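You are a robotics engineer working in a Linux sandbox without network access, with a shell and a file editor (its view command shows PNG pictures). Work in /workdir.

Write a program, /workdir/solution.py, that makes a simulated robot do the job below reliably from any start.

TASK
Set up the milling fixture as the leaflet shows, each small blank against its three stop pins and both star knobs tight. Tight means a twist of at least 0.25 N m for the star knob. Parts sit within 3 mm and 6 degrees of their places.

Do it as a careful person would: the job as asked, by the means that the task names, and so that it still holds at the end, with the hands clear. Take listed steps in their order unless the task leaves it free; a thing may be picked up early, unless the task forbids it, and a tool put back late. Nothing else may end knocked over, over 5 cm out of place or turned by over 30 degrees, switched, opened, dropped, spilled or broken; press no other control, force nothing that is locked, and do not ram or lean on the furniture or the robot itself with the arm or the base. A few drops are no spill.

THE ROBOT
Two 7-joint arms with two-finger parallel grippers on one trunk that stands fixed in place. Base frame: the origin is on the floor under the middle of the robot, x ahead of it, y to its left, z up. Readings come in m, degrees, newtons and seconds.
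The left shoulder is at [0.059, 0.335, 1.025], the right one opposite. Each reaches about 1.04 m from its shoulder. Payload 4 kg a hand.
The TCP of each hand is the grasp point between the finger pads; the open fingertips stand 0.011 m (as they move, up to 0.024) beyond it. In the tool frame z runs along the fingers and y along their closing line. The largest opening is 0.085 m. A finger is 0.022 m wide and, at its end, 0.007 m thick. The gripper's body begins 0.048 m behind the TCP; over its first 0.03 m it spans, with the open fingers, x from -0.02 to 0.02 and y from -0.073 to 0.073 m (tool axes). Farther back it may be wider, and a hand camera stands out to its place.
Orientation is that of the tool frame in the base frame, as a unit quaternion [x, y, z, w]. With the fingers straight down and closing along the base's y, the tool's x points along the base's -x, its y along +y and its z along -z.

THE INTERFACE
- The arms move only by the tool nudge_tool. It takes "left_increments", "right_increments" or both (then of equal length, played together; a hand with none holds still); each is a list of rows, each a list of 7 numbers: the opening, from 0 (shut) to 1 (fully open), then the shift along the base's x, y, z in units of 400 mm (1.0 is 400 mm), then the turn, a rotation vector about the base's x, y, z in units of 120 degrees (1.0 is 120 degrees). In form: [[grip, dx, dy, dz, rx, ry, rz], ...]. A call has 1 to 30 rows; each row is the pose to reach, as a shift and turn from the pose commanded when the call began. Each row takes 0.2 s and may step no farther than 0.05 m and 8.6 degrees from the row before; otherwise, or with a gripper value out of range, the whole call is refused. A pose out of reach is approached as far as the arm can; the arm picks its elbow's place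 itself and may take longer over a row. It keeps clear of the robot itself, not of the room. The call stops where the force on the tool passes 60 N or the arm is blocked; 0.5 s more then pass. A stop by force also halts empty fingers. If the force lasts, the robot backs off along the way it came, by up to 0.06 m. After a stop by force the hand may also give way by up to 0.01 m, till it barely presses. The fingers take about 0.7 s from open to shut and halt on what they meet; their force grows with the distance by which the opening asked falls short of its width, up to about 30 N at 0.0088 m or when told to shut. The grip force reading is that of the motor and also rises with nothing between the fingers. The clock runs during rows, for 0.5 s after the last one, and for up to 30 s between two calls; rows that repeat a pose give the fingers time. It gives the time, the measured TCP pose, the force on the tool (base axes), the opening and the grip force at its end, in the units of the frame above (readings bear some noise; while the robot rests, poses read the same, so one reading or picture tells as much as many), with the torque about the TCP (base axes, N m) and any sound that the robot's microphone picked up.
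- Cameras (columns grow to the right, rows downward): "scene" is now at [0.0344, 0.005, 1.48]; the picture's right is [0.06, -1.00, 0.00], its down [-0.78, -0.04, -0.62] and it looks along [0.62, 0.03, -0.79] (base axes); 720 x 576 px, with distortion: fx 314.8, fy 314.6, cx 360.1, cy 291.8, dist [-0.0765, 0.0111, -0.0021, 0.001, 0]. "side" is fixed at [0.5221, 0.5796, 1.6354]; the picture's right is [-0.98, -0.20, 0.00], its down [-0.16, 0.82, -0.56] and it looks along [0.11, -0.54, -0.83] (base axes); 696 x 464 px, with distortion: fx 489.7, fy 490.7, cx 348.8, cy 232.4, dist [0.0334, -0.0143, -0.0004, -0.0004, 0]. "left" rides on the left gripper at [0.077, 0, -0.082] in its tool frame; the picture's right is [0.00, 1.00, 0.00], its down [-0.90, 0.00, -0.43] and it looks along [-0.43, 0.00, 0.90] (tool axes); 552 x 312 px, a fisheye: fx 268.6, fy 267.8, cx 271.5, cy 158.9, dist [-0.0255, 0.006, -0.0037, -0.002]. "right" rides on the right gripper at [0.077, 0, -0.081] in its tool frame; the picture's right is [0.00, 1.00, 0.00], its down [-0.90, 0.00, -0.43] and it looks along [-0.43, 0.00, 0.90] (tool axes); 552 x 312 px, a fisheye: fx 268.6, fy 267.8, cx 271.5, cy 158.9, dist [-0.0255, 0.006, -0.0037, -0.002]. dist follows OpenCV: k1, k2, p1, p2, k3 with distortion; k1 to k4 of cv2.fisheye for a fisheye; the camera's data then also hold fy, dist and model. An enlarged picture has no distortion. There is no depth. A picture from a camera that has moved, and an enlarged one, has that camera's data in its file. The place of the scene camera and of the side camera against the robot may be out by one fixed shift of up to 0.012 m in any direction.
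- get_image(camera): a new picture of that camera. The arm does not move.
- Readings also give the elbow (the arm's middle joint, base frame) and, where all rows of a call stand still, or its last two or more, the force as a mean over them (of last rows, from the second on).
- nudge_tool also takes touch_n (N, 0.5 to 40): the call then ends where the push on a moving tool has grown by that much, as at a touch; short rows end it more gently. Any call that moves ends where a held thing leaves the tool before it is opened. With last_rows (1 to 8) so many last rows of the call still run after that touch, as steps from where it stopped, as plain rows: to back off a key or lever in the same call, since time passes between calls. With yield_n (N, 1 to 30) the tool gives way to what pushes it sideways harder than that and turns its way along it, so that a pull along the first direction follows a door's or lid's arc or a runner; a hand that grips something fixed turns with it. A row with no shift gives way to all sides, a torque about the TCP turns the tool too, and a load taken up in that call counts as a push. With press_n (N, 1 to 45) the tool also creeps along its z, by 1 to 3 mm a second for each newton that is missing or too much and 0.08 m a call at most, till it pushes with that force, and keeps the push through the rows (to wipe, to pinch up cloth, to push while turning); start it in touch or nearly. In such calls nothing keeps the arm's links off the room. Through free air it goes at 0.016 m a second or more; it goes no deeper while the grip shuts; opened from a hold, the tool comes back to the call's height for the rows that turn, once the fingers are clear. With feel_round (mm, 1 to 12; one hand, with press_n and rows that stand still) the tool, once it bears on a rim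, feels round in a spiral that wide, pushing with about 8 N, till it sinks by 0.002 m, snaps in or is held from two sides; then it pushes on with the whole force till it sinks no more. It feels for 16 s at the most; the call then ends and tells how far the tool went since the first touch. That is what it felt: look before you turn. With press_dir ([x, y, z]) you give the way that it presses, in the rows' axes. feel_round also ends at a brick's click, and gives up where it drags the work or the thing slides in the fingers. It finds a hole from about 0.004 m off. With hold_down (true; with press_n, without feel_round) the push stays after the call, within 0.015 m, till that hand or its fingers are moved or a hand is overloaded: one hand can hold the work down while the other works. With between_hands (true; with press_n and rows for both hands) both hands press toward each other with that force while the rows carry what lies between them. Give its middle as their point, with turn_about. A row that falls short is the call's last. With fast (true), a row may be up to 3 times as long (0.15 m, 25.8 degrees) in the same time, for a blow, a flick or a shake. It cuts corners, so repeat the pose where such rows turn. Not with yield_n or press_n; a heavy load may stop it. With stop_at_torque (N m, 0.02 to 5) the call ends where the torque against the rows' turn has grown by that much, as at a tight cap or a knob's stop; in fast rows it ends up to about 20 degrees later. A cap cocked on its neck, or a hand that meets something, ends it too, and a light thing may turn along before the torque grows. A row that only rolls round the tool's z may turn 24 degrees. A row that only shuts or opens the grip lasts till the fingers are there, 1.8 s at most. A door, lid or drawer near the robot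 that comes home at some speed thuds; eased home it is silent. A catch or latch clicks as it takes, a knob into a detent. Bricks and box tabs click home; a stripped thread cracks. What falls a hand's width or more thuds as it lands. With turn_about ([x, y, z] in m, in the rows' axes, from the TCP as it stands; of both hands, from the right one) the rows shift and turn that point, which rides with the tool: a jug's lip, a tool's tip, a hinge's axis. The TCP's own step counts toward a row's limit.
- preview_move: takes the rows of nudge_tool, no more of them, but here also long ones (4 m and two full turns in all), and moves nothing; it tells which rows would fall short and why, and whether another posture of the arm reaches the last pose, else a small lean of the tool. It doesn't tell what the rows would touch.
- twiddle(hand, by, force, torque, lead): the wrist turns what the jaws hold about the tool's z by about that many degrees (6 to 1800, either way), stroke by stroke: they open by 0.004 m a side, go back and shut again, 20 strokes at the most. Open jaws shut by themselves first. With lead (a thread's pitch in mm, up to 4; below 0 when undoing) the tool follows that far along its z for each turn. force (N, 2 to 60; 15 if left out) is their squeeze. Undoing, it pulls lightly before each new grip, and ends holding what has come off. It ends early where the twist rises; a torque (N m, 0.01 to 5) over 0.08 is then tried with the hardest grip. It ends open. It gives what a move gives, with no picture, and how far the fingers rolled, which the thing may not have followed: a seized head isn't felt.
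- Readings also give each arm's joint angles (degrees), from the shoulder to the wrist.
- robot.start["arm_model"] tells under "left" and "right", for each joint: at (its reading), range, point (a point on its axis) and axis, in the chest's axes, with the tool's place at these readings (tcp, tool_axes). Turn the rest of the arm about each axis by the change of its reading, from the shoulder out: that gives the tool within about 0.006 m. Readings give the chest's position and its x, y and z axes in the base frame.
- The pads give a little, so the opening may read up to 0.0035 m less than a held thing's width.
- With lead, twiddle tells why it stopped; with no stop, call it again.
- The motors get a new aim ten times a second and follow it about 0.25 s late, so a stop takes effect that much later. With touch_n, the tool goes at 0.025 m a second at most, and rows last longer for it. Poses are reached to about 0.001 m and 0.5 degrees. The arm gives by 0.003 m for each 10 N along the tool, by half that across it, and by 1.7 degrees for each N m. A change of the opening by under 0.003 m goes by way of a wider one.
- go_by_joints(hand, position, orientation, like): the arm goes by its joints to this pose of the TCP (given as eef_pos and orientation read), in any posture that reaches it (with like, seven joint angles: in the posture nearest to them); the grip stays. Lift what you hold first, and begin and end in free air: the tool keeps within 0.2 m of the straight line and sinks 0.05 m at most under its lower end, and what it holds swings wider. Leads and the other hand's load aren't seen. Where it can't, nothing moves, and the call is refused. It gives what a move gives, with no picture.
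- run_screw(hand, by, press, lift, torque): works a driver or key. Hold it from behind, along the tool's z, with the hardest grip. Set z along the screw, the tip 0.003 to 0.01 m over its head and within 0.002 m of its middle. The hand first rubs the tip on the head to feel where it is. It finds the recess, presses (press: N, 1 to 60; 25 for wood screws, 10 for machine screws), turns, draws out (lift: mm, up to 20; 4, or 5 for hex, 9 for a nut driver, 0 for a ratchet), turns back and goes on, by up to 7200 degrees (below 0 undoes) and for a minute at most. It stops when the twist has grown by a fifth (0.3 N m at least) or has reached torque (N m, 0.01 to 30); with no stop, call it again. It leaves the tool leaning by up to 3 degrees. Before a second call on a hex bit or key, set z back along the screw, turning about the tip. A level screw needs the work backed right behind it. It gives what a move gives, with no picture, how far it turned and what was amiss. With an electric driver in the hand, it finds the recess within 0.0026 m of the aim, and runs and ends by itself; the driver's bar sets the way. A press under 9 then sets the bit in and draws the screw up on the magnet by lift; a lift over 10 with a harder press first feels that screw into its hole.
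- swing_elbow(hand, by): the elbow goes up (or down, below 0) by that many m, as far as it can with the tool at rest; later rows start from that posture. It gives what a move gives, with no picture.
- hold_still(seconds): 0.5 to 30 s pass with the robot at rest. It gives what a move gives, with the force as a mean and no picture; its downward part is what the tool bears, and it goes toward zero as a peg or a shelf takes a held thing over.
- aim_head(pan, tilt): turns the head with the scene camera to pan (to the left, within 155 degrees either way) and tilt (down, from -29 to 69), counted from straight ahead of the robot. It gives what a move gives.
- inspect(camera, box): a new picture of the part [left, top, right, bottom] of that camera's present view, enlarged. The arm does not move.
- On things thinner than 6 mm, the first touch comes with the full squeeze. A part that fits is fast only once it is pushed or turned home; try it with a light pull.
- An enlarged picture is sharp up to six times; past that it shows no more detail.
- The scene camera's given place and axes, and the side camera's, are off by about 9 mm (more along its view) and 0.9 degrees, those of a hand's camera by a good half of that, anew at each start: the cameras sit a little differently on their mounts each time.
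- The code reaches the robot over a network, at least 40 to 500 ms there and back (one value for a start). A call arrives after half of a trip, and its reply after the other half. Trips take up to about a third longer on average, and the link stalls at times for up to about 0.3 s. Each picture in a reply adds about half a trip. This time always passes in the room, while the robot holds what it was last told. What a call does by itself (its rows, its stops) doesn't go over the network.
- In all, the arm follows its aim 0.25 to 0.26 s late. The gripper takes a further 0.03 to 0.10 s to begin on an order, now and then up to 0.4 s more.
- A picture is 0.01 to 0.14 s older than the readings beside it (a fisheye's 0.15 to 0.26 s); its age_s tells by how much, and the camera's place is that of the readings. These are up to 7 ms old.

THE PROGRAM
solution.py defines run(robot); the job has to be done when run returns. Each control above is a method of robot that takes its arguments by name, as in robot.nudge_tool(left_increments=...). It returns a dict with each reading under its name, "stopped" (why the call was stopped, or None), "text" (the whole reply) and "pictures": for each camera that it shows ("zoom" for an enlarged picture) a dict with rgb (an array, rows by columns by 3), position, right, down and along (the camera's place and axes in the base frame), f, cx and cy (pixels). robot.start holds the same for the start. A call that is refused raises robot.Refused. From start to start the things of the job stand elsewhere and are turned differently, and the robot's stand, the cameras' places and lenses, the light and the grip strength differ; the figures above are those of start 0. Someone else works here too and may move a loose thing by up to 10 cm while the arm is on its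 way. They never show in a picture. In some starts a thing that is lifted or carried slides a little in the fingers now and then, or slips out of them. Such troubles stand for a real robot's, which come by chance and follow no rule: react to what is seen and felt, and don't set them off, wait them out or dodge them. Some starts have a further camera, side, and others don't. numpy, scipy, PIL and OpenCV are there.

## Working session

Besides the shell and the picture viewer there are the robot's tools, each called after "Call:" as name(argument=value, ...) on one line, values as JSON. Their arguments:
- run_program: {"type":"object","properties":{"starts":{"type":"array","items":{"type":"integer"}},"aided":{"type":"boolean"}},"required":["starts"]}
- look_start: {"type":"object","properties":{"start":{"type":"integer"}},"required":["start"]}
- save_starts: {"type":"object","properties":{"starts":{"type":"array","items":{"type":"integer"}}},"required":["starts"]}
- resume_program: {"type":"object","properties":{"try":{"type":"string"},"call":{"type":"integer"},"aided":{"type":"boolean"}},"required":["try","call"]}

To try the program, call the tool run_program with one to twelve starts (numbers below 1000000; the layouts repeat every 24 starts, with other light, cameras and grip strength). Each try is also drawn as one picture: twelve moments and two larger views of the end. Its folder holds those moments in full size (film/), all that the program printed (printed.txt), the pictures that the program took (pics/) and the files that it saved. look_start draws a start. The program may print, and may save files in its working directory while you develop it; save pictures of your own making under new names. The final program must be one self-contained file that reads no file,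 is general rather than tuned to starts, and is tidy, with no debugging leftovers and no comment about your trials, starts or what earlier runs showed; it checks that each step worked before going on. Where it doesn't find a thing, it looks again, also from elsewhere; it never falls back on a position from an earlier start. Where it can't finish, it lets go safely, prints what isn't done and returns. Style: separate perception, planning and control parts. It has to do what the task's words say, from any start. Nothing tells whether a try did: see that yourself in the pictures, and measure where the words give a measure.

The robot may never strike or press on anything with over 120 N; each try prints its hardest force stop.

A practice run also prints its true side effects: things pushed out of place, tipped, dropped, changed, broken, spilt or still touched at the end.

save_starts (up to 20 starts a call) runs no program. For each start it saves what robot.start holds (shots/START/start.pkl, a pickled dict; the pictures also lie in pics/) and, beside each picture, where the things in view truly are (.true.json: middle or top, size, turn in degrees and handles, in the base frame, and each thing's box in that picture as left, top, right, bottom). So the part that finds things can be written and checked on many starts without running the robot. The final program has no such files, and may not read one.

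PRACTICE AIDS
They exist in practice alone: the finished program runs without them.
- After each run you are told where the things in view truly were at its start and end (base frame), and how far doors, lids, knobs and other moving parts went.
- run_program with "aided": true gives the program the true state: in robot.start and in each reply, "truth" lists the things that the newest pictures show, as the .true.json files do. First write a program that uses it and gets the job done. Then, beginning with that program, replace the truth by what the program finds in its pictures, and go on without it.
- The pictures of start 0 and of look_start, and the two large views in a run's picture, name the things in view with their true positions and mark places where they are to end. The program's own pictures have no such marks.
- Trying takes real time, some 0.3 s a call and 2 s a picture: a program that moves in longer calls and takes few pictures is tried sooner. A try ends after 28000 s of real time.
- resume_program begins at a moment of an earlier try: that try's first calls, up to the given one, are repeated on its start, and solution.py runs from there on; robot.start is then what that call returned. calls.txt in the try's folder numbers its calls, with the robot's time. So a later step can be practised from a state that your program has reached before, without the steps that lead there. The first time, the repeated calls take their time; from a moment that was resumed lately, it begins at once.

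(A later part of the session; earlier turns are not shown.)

```bash
cd /workdir; cat src/a_model.py; cat src/c_planning.py
```

```text
"""Set up the milling fixture as its leaflet shows.

Order: six rest buttons, six stop pins, two blanks (each pushed against its three pins), two bridge
clamps, two washers, two star knobs (screwed tight).

The file has five parts: models, perception, planning, control, and the job that ties them together.
Lengths are in mm and angles in degrees; a pose is a 4 x 4 matrix in the robot's base frame.
"""
import contextlib
import copy
import itertools
from dataclasses import dataclass, replace
from functools import lru_cache

import cv2
import numpy as np
from scipy.ndimage import map_coordinates
from scipy.optimize import least_squares, minimize
from scipy.spatial.transform import Rotation


class Trouble(Exception):
    """A step did not work as planned."""


# ======================================================================================================
# Models: poses, the fixture, its parts and the gripper
# ======================================================================================================

def shift(x=0.0, y=0.0, z=0.0):
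    pose = np.eye(4)
    pose[:3, 3] = x, y, z
    return pose


def turn(x=0.0, y=0.0, z=0.0):
    """The pose that turns by this rotation vector."""
    pose = np.eye(4)
    pose[:3, :3] = cv2.Rodrigues(np.radians([float(x), float(y), float(z)]))[0]
    return pose


def turn_about(point, vector):
    return shift(*point) @ turn(*vector) @ shift(*-np.asarray(point))


def inverse(pose):
    return np.linalg.inv(pose)


def apply(pose, points):
    return np.asarray(points) @ pose[:3, :3].T + pose[:3, 3]


def origin(pose):
    return pose[:3, 3].copy()


def heading(pose):
    """Direction of the pose's x axis, seen from above."""
    return np.degrees(np.arctan2(pose[1, 0], pose[0, 0]))


def tilt(pose):
    """Angle between the pose's z axis and the upright."""
    return np.degrees(np.arccos(np.clip(pose[2, 2], -1, 1)))


def wrap(angle, period=360.0):
    return (angle + period / 2) % period - period / 2


def difference(start, end):
    """Shift and rotation vector, in base axes, that lead from one pose to another."""
    rotation = Rotation.from_matrix(end[:3, :3] @ start[:3, :3].T)
    return origin(end) - origin(start), rotation.as_rotvec(degrees=True)


def blend(start, end, share):
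    offset, rotation = difference(start, end)
    return shift(*offset * share) @ turn_about(origin(start), rotation * share) @ start


def raised(pose, height):
    return shift(z=height) @ pose


def leaning(azimuth, lean):
    """Tool orientation with the fingers down and leaning toward the azimuth, the camera on top."""
    return turn(z=azimuth) @ turn(y=-lean) @ turn(x=180)


def circle(radius, z, count=48):
    angle = (np.arange(count) + 0.5) * 2 * np.pi / count
    return np.c_[radius * np.cos(angle), radius * np.sin(angle), np.full(count, float(z))]


def turned(*profile):
    """Points on a round body, from pairs of radius and height."""
    return np.concatenate([circle(radius, z) for radius, z in profile])


def rounded_box(length, width, radius, z):
    corners = circle(radius, z, 24)
    return corners + np.sign(corners) * [length / 2 - radius, width / 2 - radius, 0]


def star(scale, z):
    """Outline of the star knob's five lobes, one of them on the x axis."""
    angle = np.arange(120) * 2 * np.pi / 120
    radius = scale * (17.7 + 1.7 * np.cos(5 * angle))
    return np.c_[radius * np.cos(angle), radius * np.sin(angle), np.full(120, float(z))]


@dataclass(frozen=True, eq=False)
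class Kind:
    """A sort of thing. Its frame lies in the middle of the face it rests on, x along its length."""
    name: str
    length: float
    width: float
    height: float
    corner: float               # radius of its corners, seen from above
    colour: str = 'grey'
    shank: float = 0.0          # length of the shank below the resting face
    period: float = 180.0       # turn after which it looks the same; 0 for a round thing
    hull: np.ndarray = None     # points whose silhouette is the edge that shows in pictures
    bore: float = 0.0           # radius of the hole through its top
    entry: float = 0.0          # height over its place at which it meets its hole, pins or stud
    solids: tuple = ()          # its head and its shank, each as the points of a convex hull
    lying: tuple = (90, 115)    # the tilts from which it comes to lie on its side when let go


PEG_SHANK = turned((4.9, 0), (4.9, -9.5), (3.8, -11.5))
BUTTON = Kind('rest button', 16, 16, 11.5, 8, 'black', shank=11.5, period=0, entry=11.5,
              hull=turned((8, 10.5), (7.2, 11.5)), solids=(turned((8, 0), (8, 10.5), (7.2, 11.5)), PEG_SHANK))
PIN_HEAD = turned((6, 0), (6, 24), (4.2, 28.5))
PIN = Kind('stop pin', 12, 12, 28.5, 6, 'brass', shank=11.5, period=0, entry=11.5,
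           hull=PIN_HEAD, solids=(PIN_HEAD, PEG_SHANK))
BLANK = Kind('small blank', 100, 44, 20, 0.5, entry=17, hull=rounded_box(99.8, 43.9, 0.5, 20))
# Against the plate, which is as grey as itself, a blank shows by the bright inner edge of its bevel.
BLANK_ON_PLATE = replace(BLANK, colour='bright', hull=rounded_box(99.2, 43.2, 0.5, 20))
CLAMP = Kind('bridge clamp', 112, 24, 14, 4, 'blue', bore=6, entry=26.5,
             hull=np.r_[rounded_box(112, 24, 4, 0), rounded_box(112, 24, 4, 14)])
WASHER = Kind('thick washer', 26, 26, 5, 13, period=0, bore=5.5, entry=12.5, hull=circle(12.6, 5))
KNOB = Kind('star knob', 39, 39, 31, 19.5, 'red', period=72, entry=7.5,
            hull=np.r_[star(1, 20), star(1, 27), star(0.85, 31)])
RACK = Kind('rack', 136, 86, 18.3, 5, 'white',
            hull=np.r_[rounded_box(136, 86, 5, 0), rounded_box(136, 86, 5, 18)])
TRAY = Kind('washer tray', 100, 40, 4, 1, hull=rounded_box(100, 40, 1, 4))
RIB = Kind('rib of the washer tray', 14, 40, 12, 1)
PLATE = Kind('fixture plate', 160, 240, 0, 8)
STUD = Kind('stud', 10, 10, 58, 5, 'black', period=0, hull=turned((4.75, 0), (4.75, 57.4)))
SCREW = Kind('corner screw', 13, 13, 6, 6.5, 'black', period=0, hull=turned((6, 0), (6, 5.2)))
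RING = Kind('yellow ring', 18, 18, 0, 9, 'brass')
BENCH = Kind('bench', 2000, 2000, 0, 1)

# A part that has fallen is handled like a peg (a rest button or a stop pin): as a head and a shank along z.
AS_FALLEN = {BUTTON: BUTTON, PIN: PIN,
             KNOB: Kind(KNOB.name, 36, 36, 11, 18, 'red', shank=20, period=0, lying=(75, 92),
                        solids=(turned((18, 0), (18, 7), (15.3, 11)), turned((10, 0), (10, -20)))),
             CLAMP: Kind(CLAMP.name, 14, 24, 112, 1, 'blue', lying=(90, 90),
                         solids=(apply(shift(7, 0, 56) @ turn(y=-90), CLAMP.hull),))}


@dataclass(eq=False)
class Thing:
    kind: Kind
    pose: np.ndarray

    @property
    def top(self):
        return self.pose[2, 3] + self.kind.height

    def is_among(self, things):
        """Whether one of the things is of its kind and at its place."""
        return any(thing.kind is self.kind and distance_to(thing, origin(self.pose)) < 0 for thing in things)

    def points(self, depth=0.0):
        """Points round its top, and at a depth below the face it rests on."""
        kind = self.kind
        rim = rounded_box(kind.length, kind.width, kind.corner, 0)
        rim = np.concatenate([rim * [scale, 1, 1] for scale in (1, 0.6, 0.2)])
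        return apply(self.pose, np.r_[rim + [0, 0, kind.height], rim - [0, 0, depth]])

    def surface(self):
        """Points on its head and its shank."""
        return apply(self.pose, np.concatenate(self.kind.solids))


# Places in the plate's frame, which lies in the middle of its top face.
PLATE_THICKNESS = 25.0
BUTTON_HOLES = [(30, -40), (-2, -54), (-36, -40), (30, 40), (-2, 54), (-36, 40)]
PIN_HOLES = [(56, 44), (34, 72), (-36, 72), (56, -44), (34, -72), (-36, -72)]
RINGS = np.array([(x, y, 0.0) for x, y in PIN_HOLES + BUTTON_HOLES])
BLANK_PLACES = [(0, 44), (0, -44)]
STUDS = [(32, 0), (-32, 0)]
SCREWS = list(itertools.product((-66, 66), (-106, 106)))
RACK_SLOTS = list(itertools.product((-46, 0, 46), (-23, 23)))
TRAY_SLOTS = [(-29, 0), (29, 0)]

THREAD_PITCH = 1.5
TIGHT = 0.25                    # N m

FULL_OPENING = 85.0
PAD_HALF_WIDTH = 11.0
CAMERA_ON_TOOL = np.array([77.0, 0.0, -82.0])
CAMERA_AXIS = np.array([-0.43, 0.0, 0.903])


def fingertip(opening):
    """How far the fingertips stand beyond the TCP; they swing forward as they close."""
    return np.sqrt(57.5 ** 2 - (opening / 2 - 5.7) ** 2) - 33.0


@lru_cache(maxsize=None)
def gripper_blocks(opening):
    """The hand as convex blocks in the tool frame: (outline in y and z, lowest x, highest x)."""
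    gap, tip = opening / 2, fingertip(opening)
    elbow = -66 - opening / 4
    finger = [
        ([(gap, tip), (gap + 7.5, tip), (gap + 7.5, tip - 38), (gap, tip - 38)], PAD_HALF_WIDTH),
        ([(gap + 7, tip - 6.5), (gap + 12.5, tip - 6.5), (gap + 14.5, tip - 12), (gap + 14.5, tip - 38),
          (gap + 7, tip - 38)], 7.5),
        ([(gap + 7, tip - 18), (gap + 14.5, tip - 18), (gap + 31, tip - 47), (gap + 32.5, tip - 52),
          (gap + 2, tip - 52), (gap + 2, tip - 40)], 11),
        ([(gap + 32.5, tip - 50), (66 + opening / 12, elbow), (52, elbow - 8), (gap + 20, tip - 52)], 11),
        ([(gap + 1.5, tip - 39), (gap + 14, tip - 39), (20, -78), (7, -78)], 16),
    ]
    blocks = [(np.array(outline) * [side, 1], -half, half) for outline, half in finger for side in (1, -1)]
    blocks.append((np.array([(-20, -51), (20, -51), (43, -86), (-43, -86)]), -20, 20))
    blocks.append((np.array([(-38, -105), (38, -105), (38, -150), (-38, -150)]), -38, 38))
    blocks.append((np.array([(-18, -86), (18, -86), (18, -125), (-18, -125)]), -57, -36))
    blocks.append((np.array([(-22, -72), (22, -72), (22, -115), (-22, -115)]), 50, 104))
    return blocks


@lru_cache(maxsize=None)
def gripper_points(opening):
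    """Points on the hand's surface, in the tool frame."""
    points = []
    for outline, low, high in gripper_blocks(opening):
        pitch = 3.5 if outline[:, 1].max() > -50 else 8.0
        for start, end in zip(outline, np.roll(outline, -1, axis=0)):
            edge = np.linspace(start, end, int(np.linalg.norm(end - start) / pitch) + 1, endpoint=False)
            for x in np.linspace(low, high, int((high - low) / pitch) + 2):
                points.append(np.c_[np.full(len(edge), x), edge])
    return np.concatenate(points)


def distance_to(thing, points):
    """Signed distance from points to a thing, taken as solid from its top down to the bench."""
    kind = thing.kind
    local = (points - thing.pose[:3, 3]) @ thing.pose[:3, :3]
    x = np.abs(local[..., 0]) - kind.length / 2 + kind.corner
    y = np.abs(local[..., 1]) - kind.width / 2 + kind.corner
    side = np.hypot(np.maximum(x, 0), np.maximum(y, 0)) + np.minimum(np.maximum(x, y), 0) - kind.corner
    up = local[..., 2] - kind.height
    return np.hypot(np.maximum(side, 0), np.maximum(up, 0)) + np.minimum(np.maximum(side, up), 0)


def clearance(points, obstacles, enough=30.0):
    """The least distance from the points to any of the obstacles, up to what is enough."""
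    low, high = points.min(axis=0), points.max(axis=0)
    least = enough
    for thing in obstacles:
        gap = np.linalg.norm((origin(thing.pose).clip(low, high) - origin(thing.pose))[:2])
        if gap < np.hypot(thing.kind.length, thing.kind.width) / 2 + least:
            near = points[points[:, 2] < thing.top + least]
            least = distance_to(thing, near).min(initial=least)
    return least


def floor_under(point, things):
    """The height of the highest thing under a point."""
    return max(thing.top for thing in things if distance_to(thing, np.r_[point[:2], -1000]) < 0)


def bounds(part):
    """An upright box round a part that lies in any way."""
    frame = turn(z=heading(part.pose @ turn(z=90)))
    points = apply(inverse(frame), part.surface())
    low, high = points.min(axis=0), points.max(axis=0)
    kind = Kind('fallen part', *(high - low) / [1, 1, 2], min(part.kind.corner, *(high - low)[:2] / 2))
    return Thing(kind, frame @ shift(*(low + high) / 2))


def fixture_things(plate):
    """The bench and the bare fixture as obstacles."""
    return ([Thing(BENCH, raised(plate, -PLATE_THICKNESS)), Thing(PLATE, plate)]
            + [Thing(kind, plate @ shift(*at))
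               for kind, places in ((STUD, STUDS), (SCREW, SCREWS), (RING, PIN_HOLES)) for at in places])


def toward_pins(blank, plate):
    """The shift that brings a blank on the fixture one millimetre nearer to each of its pins."""
    return plate[:3, :3] @ [1, np.sign(apply(inverse(plate), origin(blank.pose))[1]), 0]


def press_on_pins(blank, plate):
    """How far a blank on the fixture stands past touching each of its three pins, were they fixed."""
    gaps = distance_to(blank, apply(plate, [(x, y, 0) for x, y in PIN_HOLES])) - PIN.width / 2
    return -np.sort(gaps)[:3]


def holes_in(things):
    """The poses of the holes for pegs in those of the things that have any."""
    places = {PLATE: PIN_HOLES + BUTTON_HOLES, RACK: RACK_SLOTS}
    return [thing.pose @ shift(*at, thing.kind.height) for thing in things for at in places.get(thing.kind, [])]


def leaflet_steps(plate):
    """The leaflet's steps in their order, each as the list of its parts at their places."""
    on_blanks = BUTTON.height + BLANK.height
    layers = [(BUTTON, BUTTON_HOLES, 0, 0),
              (PIN, PIN_HOLES, 0, 0),
              (BLANK, BLANK_PLACES, BUTTON.height, 0),
              (CLAMP, STUDS, on_blanks, 90),
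              (WASHER, STUDS, on_blanks + CLAMP.height, 0),
              (KNOB, STUDS, on_blanks + CLAMP.height + WASHER.height, 0)]
    return [[Thing(kind, plate @ shift(x, y, z) @ turn(z=yaw)) for x, y in places]
            for kind, places, z, yaw in layers]

# ======================================================================================================
# Planning: viewpoints, grips, reach and paths
# ======================================================================================================

SHOULDERS = {'left': np.array([60.0, 335.0, 1025.0]), 'right': np.array([60.0, -335.0, 1025.0])}
WRIST_ON_TOOL = np.array([0.0, 0.0, -309.5])
WRIST_REACH = 290.0, 728.0
FREE_AIR = 1000.0               # a height at which a hand is far above everything on the bench
PARKED = {'left': shift(500, 450, FREE_AIR) @ leaning(15, 15), 'right': shift(500, -450, FREE_AIR) @ leaning(-15, 15)}
PARKED_JOINTS = [-15.0, 13.0, 0.0, 102.0, 0.0, 50.0, 0.0]
LEAST_CLEARANCE = 1.5
ALL_ROUND = tuple(range(0, 360, 15))


def inward(side):
    """The sign of the azimuths that point from this arm's side toward the middle."""
    return -1 if side == 'left' else 1


def rising_over(height, obstacles):
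    return [thing for thing in obstacles if thing.top > height + 1.0]


def strain(side, tool):
    """How awkward a tool pose is for an arm; infinite where it is out of reach."""
    wrist = apply(tool, WRIST_ON_TOOL) - SHOULDERS[side]
    twist = abs(wrap(heading(tool) - np.degrees(np.arctan2(wrist[1], wrist[0]))))
    cramp = WRIST_REACH[0] - np.linalg.norm(wrist)
< truncated lines 351-371 >
def plan_path(start, end, points, obstacles):
    """Waypoints up, across and down, as low as keeps these points of the tool's frame well clear."""
    offset, rotation = difference(start, end)
    shares = np.linspace(0, 1, int(np.linalg.norm(offset) / 24 + np.linalg.norm(rotation) / 20) + 2)
    lowest = min(start[2, 3], end[2, 3])
    for level in np.arange(lowest, lowest + 200, 10):
        first, last = (raised(pose, max(0.0, level - pose[2, 3])) for pose in (start, end))
        middle = halfway(first, last)
        if all(clearance(apply(blend(middle, pose, share), points), obstacles, 15.0) > 14
               for pose in (first, last) for share in shares):
            break
    return [first, middle, last, end]


# ---- Viewpoints of the hand cameras ------------------------------------------------------------------

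OPEN_TO_LOOK = 80


def viewing_pose(target, azimuth, lean, distance):
    """The tool pose at which the hand camera looks straight at the target."""
    return shift(*target) @ leaning(azimuth, lean) @ shift(*-(CAMERA_ON_TOOL + distance * CAMERA_AXIS))


def calibration_poses(side, plate):
    """Views of the plate that differ enough to tell every error of the camera's mount apart."""
    return [viewing_pose(origin(plate) + [ahead, inward(side) * across, 0], inward(side) * azimuth, lean, distance)
            for azimuth, lean, distance, ahead, across in
            [(0, 25, 260, 15, -70), (80, 30, 235, 0, 10), (25, 10, 235, -40, 0), (10, 28, 260, 15, 70),
             (-30, 33, 240, 15, 0), (20, 40, 240, 25, 0)]]


def overview_poses(side, plate):
    """Views down on this arm's half of the bench, each with the point that it looks at."""
    targets = [origin(plate) + [ahead, -inward(side) * outward, -PLATE_THICKNESS]
               for ahead, outward in [(-120, 300), (90, 300), (70, 60), (-120, 60)]]
    return [(viewing_pose(target, 0, 35, 370), target) for target in targets]


def plan_close_look(target, obstacles):
    """The arm and four tool poses from which its camera sees the target from different sides; or None."""
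    for slant, distance in itertools.product((0.65, 0.3), (175, 205, 240, 280)):
        choices = []
        for side, lean, azimuth in itertools.product(SHOULDERS, (20, 32, 44), (-30, 0, 30)):
            poses = [viewing_pose(target, azimuth, lean + more, distance) @ shift(y=aside * slant * distance)
                     for aside, more in ((-1, 5), (0, 30), (1, 5), (0, 0))]
            cost = sum(pose_cost(side, pose, OPEN_TO_LOOK, obstacles) for pose in poses)
            choices.append((cost + lean / 30, side, poses))
        cost, side, poses = min(choices, key=lambda choice: choice[0])
        if cost < 7:
            return side, poses
    return None


# ---- Parts that stand as they should -------------------------------------------------------------------

@dataclass(frozen=True)
class Grasp:
    """One way in which the fingers take a part."""
    width: float                # between the pads
    low: float                  # height of the pads' lowest corner over the part's underside
    ahead: float                # how far the fingertips stand ahead of the part's middle
    azimuths: tuple             # choices for the tool's heading, in the part's frame
    price: float = 0.0
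    aside: float = 0.0          # from the part's middle to the middle between the pads

    def grip(self, azimuth, lean):
        """The tool's pose in the part's frame."""
        height = self.low + PAD_HALF_WIDTH * abs(np.sin(np.radians(lean)))
        tips = shift(self.ahead if lean >= 0 else -self.ahead, self.aside, height)
        return turn(z=azimuth) @ tips @ leaning(0, lean) @ shift(z=-fingertip(self.width))


GRASPS = {BUTTON: [Grasp(16, 1.3, 5.5, ALL_ROUND)],
          PIN: [Grasp(12, 10, 5, ALL_ROUND)],
          BLANK: [Grasp(44, 4, ahead, (0, 180), price) for ahead, price in ((6, 0), (12, 0.5), (0, 1))],
          CLAMP: [Grasp(24, 2.5, ahead, (0, 180), price) for ahead, price in ((4, 0), (-8, 0.5))],
          WASHER: [Grasp(26, -3, 4, ALL_ROUND), Grasp(26, 0.8, 7, ALL_ROUND, 8)],
          # A lobe faces a hollow, so the middle between the pads is off the knob's axis.
          KNOB: [Grasp(36, 13, 4, tuple(range(first, 360, 72)), aside=aside) for first, aside in ((18, -1.4), (54, 1.4))]}
LEANS = (22, 15, 29, 36, 43)
LEAST_PLAY = 7                  # how much wider than a part the fingers open round it


@dataclass
class Transfer:
    """A part's way from where it lies to where it is set down."""
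    side: str
    part: Thing
    grip: np.ndarray            # the tool's pose in the part's frame
    width: float                # between the pads
    target: np.ndarray          # the part's pose as it is let go
    cost: float
    play: int = LEAST_PLAY

    @property
    def opening(self):
        return self.width + self.play


def widened(transfer, others):
    """The transfer with the fingers as wide open round the part as its neighbours allow."""
    points = apply(transfer.part.pose @ transfer.grip, gripper_points(transfer.opening))
    room = clearance(points, rising_over(points[:, 2].min() - 1, others))
    return replace(transfer, play=transfer.play + round(np.clip(room - 3.5, 0, 9)))


def without(part, things):
    return [thing for thing in things if thing is not part]


def plan_transfer(parts, goal, obstacles):
    """The easiest way to bring one of the parts to the goal, or None if there is none."""
    def easiest(side, grasp, lean, pose, others):
        others = rising_over(pose[2, 3] + min(grasp.low - 1, 0), others)
        return min((pose_cost(side, pose @ grasp.grip(azimuth, lean), grasp.width + LEAST_PLAY, others), azimuth)
                   for azimuth in grasp.azimuths)

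    round_goal = [thing for thing in obstacles if thing not in parts or distance_to(thing, origin(goal.pose)) > 0]
    best, least = None, np.inf
    for grasp, lean, side in itertools.product(GRASPS[goal.kind], LEANS, SHOULDERS):
        free_to_turn = replace(grasp, azimuths=ALL_ROUND) if goal.kind is KNOB else grasp
        cost, at_goal = easiest(side, free_to_turn, lean, goal.pose, round_goal)
        cost += ((lean - LEANS[0]) / 12) ** 2 + grasp.price
        for part in parts if cost < least else []:
            more, at_part = easiest(side, grasp, lean, part.pose, without(part, obstacles))
            if cost + more < least:
                least = cost + more
                best = Transfer(side, part, grasp.grip(at_part, lean), grasp.width,
                                goal.pose @ turn(z=at_goal - at_part), least)
    return best and widened(best, without(best.part, obstacles))


def ways_out(points, distance, others):
    """The level shifts that bring these points no nearer to anything, those into most room first."""
    for offset in sorted(circle(distance, 0, 18), key=lambda offset: -clearance(points + offset, others)):
        rooms = [clearance(points + share * offset, others) for share in np.linspace(0, 1, 12)]
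        if min(rooms) > min(rooms[0] - 0.2, 4):
            yield offset


def plan_slide(part, offset, point, width, others, at_first=()):
    """The easiest way to move the lowest corner of the fingertips from a point by an offset, or None."""
    best, least = None, np.inf
    for side, azimuth, lean in itertools.product(SHOULDERS, range(-90, 91, 30), (15, 29, 43, 55)):
        tool = shift(*point) @ Grasp(width, 0, PAD_HALF_WIDTH * np.cos(np.radians(lean)), ()).grip(azimuth, lean)
        cost = lean / 30
        for share in np.linspace(0, 1, 5):
            cost += pose_cost(side, shift(*share * offset) @ tool, width, others) / 2 if cost < least else 0
        if cost < least and clearance(apply(tool, gripper_points(width)), at_first) > 0:
            least = cost
            best = Transfer(side, part, inverse(part.pose) @ tool, width, shift(*offset) @ part.pose, cost, play=0)
    return best


def plan_drag(parts, goal, obstacles):
    """How the fingertips, pressed on a part that cannot be gripped, slide it to where it can; or None."""
    for distance, part in itertools.product((25, 45, 70, 100), parts):
        others = rising_over(part.pose[2, 3], without(part, obstacles))
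        for offset in ways_out(part.points(), distance, others):
            moved = Thing(part.kind, shift(*offset) @ part.pose)
            if clearance(moved.points(), others) > 15 and plan_transfer([moved], goal, without(part, obstacles)):
                transfer = plan_slide(part, offset, apply(part.pose, [0, 0, part.kind.height]), 10, others)
                if transfer:
                    return transfer
    return None


# ---- Parts that have fallen ------------------------------------------------------------------------------
# The pose of a fallen part keeps its y axis level. The hand takes it leaning back and sets it down
# leaning forward, or the other way round, which stands it up.

LEANS_AT_FALLEN = (20, 5, 40, -15, -30, 60)
HIGHEST_RELEASE = 6.5           # a peg that is let go this high over its place is in its hole and drops home


def lowest_pad_corner(tool, width):
    return apply(tool, [(x, 0, fingertip(width)) for x in (-PAD_HALF_WIDTH, PAD_HALF_WIDTH)])[:, 2].min()


def floor_of(part, obstacles):
    """The height down to which the fingers go beside a fallen part."""
    middle, head = part.surface().mean(axis=0), apply(part.pose, [0, 0, part.kind.height / 2])
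    return max(floor_under(middle, obstacles), head[2] - max(9, 0.4 * part.kind.length))


def hold_depth(tool, width, contacts):
    """How far the best of the points of contact lies inside the edge of the pads."""
    x, _, z = apply(inverse(tool), contacts).T
    return np.minimum(PAD_HALF_WIDTH - np.abs(x), fingertip(width) - z).max()


def grips_on_fallen(part, obstacles):
    """The ways to take a fallen part, by its sides or by its ends, as transfers that have no target yet."""
    kind, floor = part.kind, floor_of(part, obstacles)
    others = rising_over(floor, obstacles)
    holds = [(kind.width, kind.height / 2 + np.linspace(-1, 1, 7) * min(0.35 * kind.height, 10), (0, 180), 0)]
    if abs(tilt(part.pose) - 90) < 10 and kind in (BUTTON, PIN):
        holds.append((kind.height + kind.shank, [(kind.height - kind.shank) / 2], (90, 270), 3))
    rolls = ALL_ROUND[::2] if abs(part.pose[2, 2]) > 0.99 else [0]
    for roll, (width, stations, azimuths, price) in itertools.product(rolls, holds):
        pose = part.pose @ turn(z=roll)
        contacts = apply(pose, [(0, 0, z) for z in stations])
        frame = shift(*contacts.mean(axis=0)[:2], floor) @ turn(z=heading(pose @ turn(z=90)) - 90)
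        for azimuth, lean, ahead in itertools.product(azimuths, LEANS_AT_FALLEN, (-6, -3, 0.5, 3, 5.5, 8, 12, 16)):
            tool = frame @ Grasp(width, 1, ahead, ()).grip(azimuth, lean)
            depth = hold_depth(tool, width, contacts)
            for side in SHOULDERS if depth > 2.5 else []:
                cost = (pose_cost(side, tool, width + LEAST_PLAY, others) + price + max(0, 5.5 - depth)
                        + abs(lean - 20) / 30 + abs(ahead - 5.5) / 10)
                if np.isfinite(cost):
                    yield Transfer(side, Thing(kind, pose), inverse(pose) @ tool, width, None, cost)


def plan_regrip(part, targets, obstacles):
    """The easiest way to bring a fallen part to one of the targets, given as (price, pose, height of its floor)."""
    best, least = None, np.inf
    for transfer in sorted(grips_on_fallen(part, obstacles), key=lambda transfer: transfer.cost):
        for price, pose, floor in targets:
            tool = pose @ transfer.grip
            lean = np.degrees(np.arctan2(tool[2, 0], -tool[2, 2]))
            if transfer.cost + price > least or abs(tool[2, 1]) > 0.15 or not -32 < lean < 62:
                continue
            lift = max(0.0, floor + 1 - lowest_pad_corner(tool, transfer.width))
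            cost = pose_cost(transfer.side, raised(tool, lift), transfer.opening, rising_over(floor, obstacles))
            cost += transfer.cost + price + 0.3 * lift
            if cost < least and lift < HIGHEST_RELEASE:
                best, least = replace(transfer, target=raised(pose, lift), cost=cost), cost
    return best and widened(best, obstacles)


def plan_setting_down(part, angle, plate, obstacles):
    """How to set a fallen part at this tilt on a free spot of the bench, where it is easy to take; or None."""
    kind, bench = part.kind, plate[2, 3] - PLATE_THICKNESS
    others = rising_over(bench, obstacles)
    points = Thing(kind, turn(y=angle)).surface()
    resting = shift(-points[:, 0].mean(), 0, -points[:, 2].min()) @ turn(y=angle)
    radius = np.ptp(points[:, 0]) / 2
    spots = [np.r_[plate[:2, 3] + [x, y], bench] for x in range(-150, 76, 25) for y in range(-400, 401, 25)]
    rooms = [clearance(spot[None], others, radius + 55) - radius for spot in spots]
    next_lean = min(LEANS_AT_FALLEN) if angle and kind.shank else LEANS[0]
    next_grip = Grasp(kind.width, 1, 0, ()).grip(0, next_lean)
    targets = []
    for side, yaw in itertools.product(SHOULDERS, ALL_ROUND):
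        next_yaw = yaw if next_lean < 0 else wrap(yaw, 180)
        choices = [(pose_cost(side, shift(*spot) @ turn(z=next_yaw) @ next_grip, 50, others) + (55 - room) / 15,
                    shift(*spot) @ turn(z=yaw) @ resting, bench) for spot, room in zip(spots, rooms) if room > 20]
        targets += sorted(choices, key=lambda choice: choice[0])[:12:3]
    return plan_regrip(part, [target for target in targets if target[0] < 6], obstacles)


def plan_rescue(part, holes, plate, obstacles):
    """How to put a fallen part as it should stand, or else on its side so that this can be done next; or None."""
    transfer = None
    if part.kind in (BUTTON, PIN):
        targets = [(0, hole @ turn(z=yaw), hole[2, 3]) for hole in holes for yaw in ALL_ROUND]
        transfer = plan_regrip(part, targets, obstacles)
    elif part.kind.shank:
        transfer = plan_setting_down(part, 0, plate, obstacles)
    return transfer or plan_setting_down(part, np.clip(tilt(part.pose), *part.kind.lying), plate, obstacles)


def plan_sweep(part, obstacles):
    """How the shut fingers push a fallen part out of a corner where it cannot be gripped; or None."""
    floor, box = floor_of(part, obstacles), bounds(part)
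    others = rising_over(floor, obstacles)
    middle = np.r_[box.pose[:2, 3], floor + 2]
    for push in (35, 20, 10):
        for offset in ways_out(part.surface(), push, others):
            ahead, across = offset / push, np.cross(offset / push, [0, 0, 1])
            extent = ((middle - part.surface()) @ ahead).max()
            for gap, aside in itertools.product((7, 14, 24), (0, 7, -7, 13, -13)):
                behind = middle - (extent + gap) * ahead + aside * across
                transfer = plan_slide(part, (push + gap) * ahead, behind, 0, others, [box])
                if transfer:
                    return transfer
    return None
```

```bash
cd /workdir; cat src/d_control.py
```

```text
# ======================================================================================================
# Control: the arms and the cameras
# ======================================================================================================

class Arm:
    """One arm, moved by absolute poses. The robot takes increments, so its aim is tracked here."""

    def __init__(self, robot, side):
        self.robot, self.side = robot, side
        self.reading = robot.start
        self.aim = self.pose
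        self.opening = FULL_OPENING

    def read(self, name):
        return np.array(self.reading[f'{self.side}_{name}'], float)

    @property
    def pose(self):
        pose = shift(*self.read('eef_pos') * 1000)
        pose[:3, :3] = Rotation.from_quat(self.read('orientation')).as_matrix()
        return pose

    @property
    def width(self):
        return float(self.read('gripper_width')) * 1000

    @property
    def force(self):
        return self.read('mean force' if f'{self.side}_mean force' in self.reading else 'force')

    def twist_about(self, point):
        """The torque on the tool, in N m, about the upright line through a point."""
        lever = (origin(self.pose) - point) / 1000
        return self.read('wrist_torque')[2] + np.cross(lever, self.force)[2]

    def move(self, *waypoints, opening=None, step=35.0, rest=1, **options):
        """Goes through the waypoints on straight lines. Returns False if something stopped it."""
        if opening is not None:
            self.opening = opening
        poses = [self.aim]
        for waypoint in waypoints:
            start = poses[-1]
            offset, rotation = difference(start, waypoint)
            count = int(np.ceil(max(np.linalg.norm(offset) / step, np.linalg.norm(rotation) / 8.2) - 1e-3))
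            poses += [blend(start, waypoint, (k + 1) / count) for k in range(count)]
        poses = poses[1:] + poses[-1:] * rest
        return all(self.play(poses[first:first + 30], options) for first in range(0, len(poses), 30))

    def settle(self, pose, within=0.7):
        """Makes up for what the arm is still off a nearby pose."""
        for _ in range(3):
            offset, rotation = difference(self.pose, pose)
            if np.abs(offset).max() < within and np.abs(rotation).max() < 1.0:
                break
            self.move(shift(*0.8 * offset) @ turn_about(origin(self.aim), 0.5 * rotation) @ self.aim, step=10.0)
            if np.linalg.norm(self.force) > 3:
                break

    def swing_to(self, pose):
        """Goes by the joints to a pose high in free air, into the posture that is most like the parked one."""
        try:
            self.reading = self.robot.go_by_joints(
                hand=self.side, position=(origin(pose) / 1000).tolist(), like=PARKED_JOINTS,
                orientation=Rotation.from_matrix(pose[:3, :3]).as_quat().tolist())
        except self.robot.Refused:
            self.reading = self.robot.swing_elbow(hand=self.side, by=0.2)
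        self.aim = self.pose

    def straighten(self):
        """At the parking place, brings a drifted elbow back up and out of the scene camera's view."""
        if np.abs(self.read('joint angles') - PARKED_JOINTS).max() > 15:
            self.swing_to(PARKED[self.side])

    def play(self, poses, options):
        rows = []
        for pose in poses:
            offset, rotation = difference(self.aim, pose)
            rows.append([self.opening / FULL_OPENING, *(offset / 400).tolist(), *(rotation / 120).tolist()])
        self.reading = self.robot.nudge_tool(**{f'{self.side}_increments': rows}, **options)
        if self.reading['stopped'] or 'out of reach' in self.reading['text']:
            self.aim = self.pose
            return False
        offset, rotation = difference(poses[-1], self.pose)
        if np.linalg.norm(self.force) > 2.5:
            self.aim = poses[-1]
        elif np.abs(offset).max() > 3.5 or np.abs(rotation).max() > 1.5:
            self.aim = self.pose
        else:
            self.aim = blend(poses[-1], self.pose, 0.15)
        return True


class Cameras:
    """Takes enlarged pictures and corrects their poses by what is known of each camera's mount."""

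    def __init__(self, robot):
        self.robot = robot
        self.lenses = dict(robot.start['pictures'])
        self.mounts = {name: np.eye(4) for name in self.lenses}

    def turn_head(self, pan, down):
        self.robot.aim_head(pan=pan, tilt=down)
        self.lenses['scene'] = self.robot.get_image(camera='scene')['pictures']['scene']

    def enlarge(self, name, directions):
        """A picture of the box that holds these directions, given in the camera's frame."""
        lens = self.lenses[name]
        matrix = np.array([[lens['f'], 0, lens['cx']], [0, lens.get('fy', lens['f']), lens['cy']], [0, 0, 1]])
        model = cv2.fisheye if lens.get('model') == 'fisheye' else cv2
        pixels = model.projectPoints(np.array(directions, float).reshape(1, -1, 3), np.zeros(3), np.zeros(3),
                                     matrix, np.array(lens.get('dist', np.zeros(4)), float))[0].reshape(-1, 2)
        size = np.array(lens['rgb'].shape[1::-1])
        low = pixels.min(axis=0).clip(0, size - 40)
        high = pixels.max(axis=0).clip(low + 40, size)
        reply = self.robot.inspect(camera=name, box=[int(value) for value in (*low, *high)])
        return View(reply['pictures']['zoom'], self.mounts[name])

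    def scene(self, low, high, z):
        """The scene camera's picture of a level rectangle."""
        corners = [(x, y, z) for x in (low[0], high[0]) for y in (low[1], high[1])]
        camera = View(self.lenses['scene'], self.mounts['scene']).pose
        return self.enlarge('scene', apply(inverse(camera), corners))

    def hand(self, arm, target, radius):
        """A hand camera's picture of a ball round the target, with the fingers marked as hiding."""
        offset = apply(inverse(arm.pose), target) - CAMERA_ON_TOOL
        right = np.array([0.0, 1.0, 0.0])
        middle = np.array([right, np.cross(CAMERA_AXIS, right), CAMERA_AXIS]) @ offset
        fingers = [apply(arm.pose, [(x, *corner) for corner in block for x in (low, high)])
                   for block, low, high in gripper_blocks(round(arm.width))[:11]]
        return self.enlarge(arm.side, middle + circle(radius, 0, 16)).hiding(fingers, 3)


class Hand:
    """What one arm and its camera can do with a part."""

    def __init__(self, arm, cameras, plate):
        self.arm, self.cameras, self.plate = arm, cameras, plate
        self.held = None            # the part between the fingers, with its pose in the tool frame
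        self.taken_from = None      # the pose at which that part lay

    @property
    def held_pose(self):
        return self.arm.pose @ self.held.pose

    def check_hold(self):
        if self.held and self.arm.width < 4:
            name, self.held = self.held.kind.name, None
            raise Trouble(f'a {name} slipped out of the fingers')

    def travel(self, pose, obstacles, opening=None):
        """Goes over the obstacles to a pose in free air."""
        arm = self.arm
        points = gripper_points(round(max(arm.width, opening or 0)))[::3]
        if self.held:
            points = np.r_[points, self.held.points(self.held.kind.shank)]
        for _ in range(3):
            arrived = arm.move(*plan_path(arm.aim, pose, points, obstacles), opening=opening, rest=2)
            self.check_hold()
            if arrived or np.linalg.norm(difference(arm.pose, pose)[0]) < 5:
                return
            if 'out of reach' in arm.reading['text']:
                arm.move(raised(arm.aim, FREE_AIR - arm.aim[2, 3]))
                if arm.pose[2, 3] > FREE_AIR - 40:
                    arm.swing_to(raised(pose, FREE_AIR - 40 - pose[2, 3]))
            elif 'left the tool' not in arm.reading['text']:
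                break
        raise Trouble(f'the {arm.side} hand was stopped on its way')

    def look(self, thing, reach):
        """Where a thing stands, within reach of where it is expected."""
        kind = thing.kind
        middle, radius = apply(thing.pose, [0, 0, kind.height / 2]), kind.length / 2 + reach + 12
        if kind is BLANK and thing.pose[2, 3] > self.plate[2, 3]:
            view = registered(self.cameras.hand(self.arm, middle, radius + 10), self.plate)
            pose, support = locate(view, Thing(BLANK_ON_PLATE, thing.pose), reach)
        else:
            pose, support = locate(self.cameras.hand(self.arm, middle, radius), thing, reach)
        if support < 0.55:
            raise Trouble(f'the {kind.name} is not where it should be')
        return pose

    def grip(self, transfer, obstacles):
        """Shuts the fingers on a part, after a last look at one that stands."""
        arm, part = self.arm, transfer.part
        above = part.kind.height + 15
        self.travel(raised(part.pose @ transfer.grip, above), obstacles, transfer.opening)
        if tilt(part.pose) < 0.1 and part.kind.hull is not None:
            part.pose = self.look(part, 7.0)
        tool = part.pose @ transfer.grip
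        arm.move(raised(tool, above - 8), tool, step=5.0, touch_n=5.0)
        if arm.pose[2, 3] > tool[2, 3] + 3:
            raise Trouble(f'the fingers met something beside the {part.kind.name}')
        arm.settle(tool)
        arm.move(opening=0.0, rest=3)
        held = inverse(transfer.grip)
        held[[0, 2], 3] = (inverse(arm.pose) @ part.pose)[[0, 2], 3]
        self.held, self.taken_from = Thing(part.kind, held), None
        if abs(arm.width - transfer.width) > 3.5:
            raise Trouble(f'the fingers missed the {part.kind.name}')

    def bring(self, target, obstacles):
        """Lifts the held part and carries it to just over where it enters its place."""
        arm, kind = self.arm, self.held.kind
        if self.taken_from is None:
            self.taken_from = self.held_pose
        arm.move(raised(arm.aim, kind.shank + 8), step=6.0)
        self.check_hold()
        entry = raised(target, kind.entry + 3) @ inverse(self.held.pose)
        self.travel(raised(entry, 9), obstacles)
        if arm.move(entry, step=4.5, touch_n=4.0):
            arm.settle(entry)
        self.check_hold()

    def lower(self, height, pushes=(5.0,)):
        """Lowers the held part to a height, with each push in turn if it sticks. Returns how far it is short."""
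        for push in pushes:
            self.arm.move(raised(self.arm.aim, height - self.held_pose[2, 3]), step=2.5, rest=2, touch_n=push)
            self.check_hold()
            short = self.held_pose[2, 3] - height
            if short < 1.5:
                break
        return short

    def insert(self, height, slack=5.5):
        """Lowers the held part into its hole or over its stud, feeling round if it bears on the rim."""
        short = self.lower(height, (5.0, 7.0))
        if short > slack:
            self.arm.move(rest=2, press_n=9.0, press_dir=[0, 0, -1], feel_round=5)
            self.arm.aim = self.arm.pose
        if short > 1.5 and self.lower(height, (10.0, 12.0)) > slack:
            raise Trouble(f'the {self.held.kind.name} did not go home')

    def slide(self, pose, reach=3.0):
        """Looks how the held part lies in the fingers and slides it to this pose, its weight on what is under it."""
        arm = self.arm
        level = shift(*origin(self.held_pose)[:2], pose[2, 3]) @ turn(z=heading(self.held_pose))
        self.held.pose = inverse(arm.pose) @ self.look(Thing(self.held.kind, level), reach)
        for _ in range(5):
            offset, rotation = difference(self.held_pose, pose)
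            if np.abs(offset[:2]).max() < 0.35 and abs(rotation[2]) < 0.35:
                break
            step = shift(*0.8 * offset[:2], np.clip(0.15 * arm.force[2], -0.3, 0.3))
            arm.move(step @ turn_about(origin(pose), (0, 0, 0.8 * rotation[2])) @ arm.aim, step=1.0, rest=3)
            self.check_hold()
            if np.linalg.norm(arm.force[:2]) > 5:
                break

    def release(self):
        """Opens the fingers a little and draws them up clear of the part."""
        arm, kind = self.arm, self.held.kind
        self.held = None
        arm.move(opening=min(arm.width + LEAST_PLAY, FULL_OPENING), rest=3)
        arm.move(raised(arm.aim, kind.height + 15), step=12.0, rest=2)

    def put_back(self, obstacles):
        """Lets go of a held part. One that was lifted is first set down, if possible where it came from."""
        if self.held and self.taken_from is not None:
            with contextlib.suppress(Trouble):
                self.bring(self.taken_from, obstacles)
        if self.held and self.taken_from is not None:
            with contextlib.suppress(Trouble):
                self.lower(self.taken_from[2, 3], (4.0, 6.0))
        if self.held:
            self.release()

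    def drag(self, transfer, obstacles):
        """Presses the fingertips on a part and slides it over the bench."""
        arm, part = self.arm, transfer.part
        self.travel(raised(part.pose @ transfer.grip, 30), obstacles, transfer.opening)
        tool = self.look(part, 7.0) @ transfer.grip
        arm.move(raised(tool, 20), tool, step=5.0, touch_n=4.0)
        press = {'press_n': 8.0, 'press_dir': [0, 0, -1]}
        arm.move(rest=5, **press)
        arm.move(shift(*difference(part.pose, transfer.target)[0]) @ arm.aim, step=4.0, rest=2, **press)
        arm.move(raised(arm.aim, 30), step=10.0)

    def sweep(self, transfer, obstacles):
        """Pushes a part along with the shut fingers, gently."""
        arm, tool = self.arm, transfer.part.pose @ transfer.grip
        self.travel(raised(tool, 30), obstacles, transfer.opening)
        arm.move(raised(tool, 20), tool, step=5.0, touch_n=4.0)
        arm.move(transfer.target @ transfer.grip, step=4.0, touch_n=3.0)
        arm.move(raised(arm.aim, 30), step=10.0)

    def screw_down(self, place):
        """Turns the held knob, which bears on its stud, down to its place and tight, a lobe each stroke."""
        arm = self.arm
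        axis = origin(place)
        seated = shift(*axis - origin(self.held_pose)) @ arm.pose
        height, angle, width = self.held_pose[2, 3] - axis[2], 0.0, arm.width
        self.taken_from = None

        def arc(end):
            angles = np.linspace(angle, end, int(abs(end - angle) / 8.1) + 2)[1:]
            return [raised(turn_about(axis, (0, 0, value)) @ seated, height) for value in angles]

        twists = []                 # read after each short turn, since the knob began to bear
        for stroke in range(100):
            if angle < -30:
                arm.move(opening=width + 12, rest=2)
                arm.move(*arc(angle + KNOB.period))
                arm.move(opening=0.0, rest=2)
                self.check_hold()
                angle += KNOB.period
            height = max(1.0, height - THREAD_PITCH * KNOB.period / 360)
            if twists:
                stopped = not arm.move(*arc(angle - 7), rest=3)
            else:
                press = {'press_n': 3.0, 'press_dir': [0, 0, -1]} if stroke < 3 else {}
                stopped = not arm.move(*arc(-KNOB.period / 2), rest=2, stop_at_torque=0.35, **press)
            angle = wrap(heading(arm.pose) - heading(seated))
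            twists.append(max(arm.twist_about(axis), 0.15 * stopped))
            if is_tight(twists):
                return
            if max(twists[-3:]) < 0.1 and max(twists) < TIGHT:
                twists = []
        raise Trouble('the star knob did not come tight')


def is_tight(twists):
    """Judges a knob by the twists read after short turns. These are unsteady, and weak fingers slip round it."""
    if len(twists) >= 3 and np.mean(twists[-3:]) > 1.7 * TIGHT and min(twists[-3:]) > TIGHT:
        return True
    return len(twists) >= 16 and sorted(twists)[-3] > 1.15 * TIGHT
```

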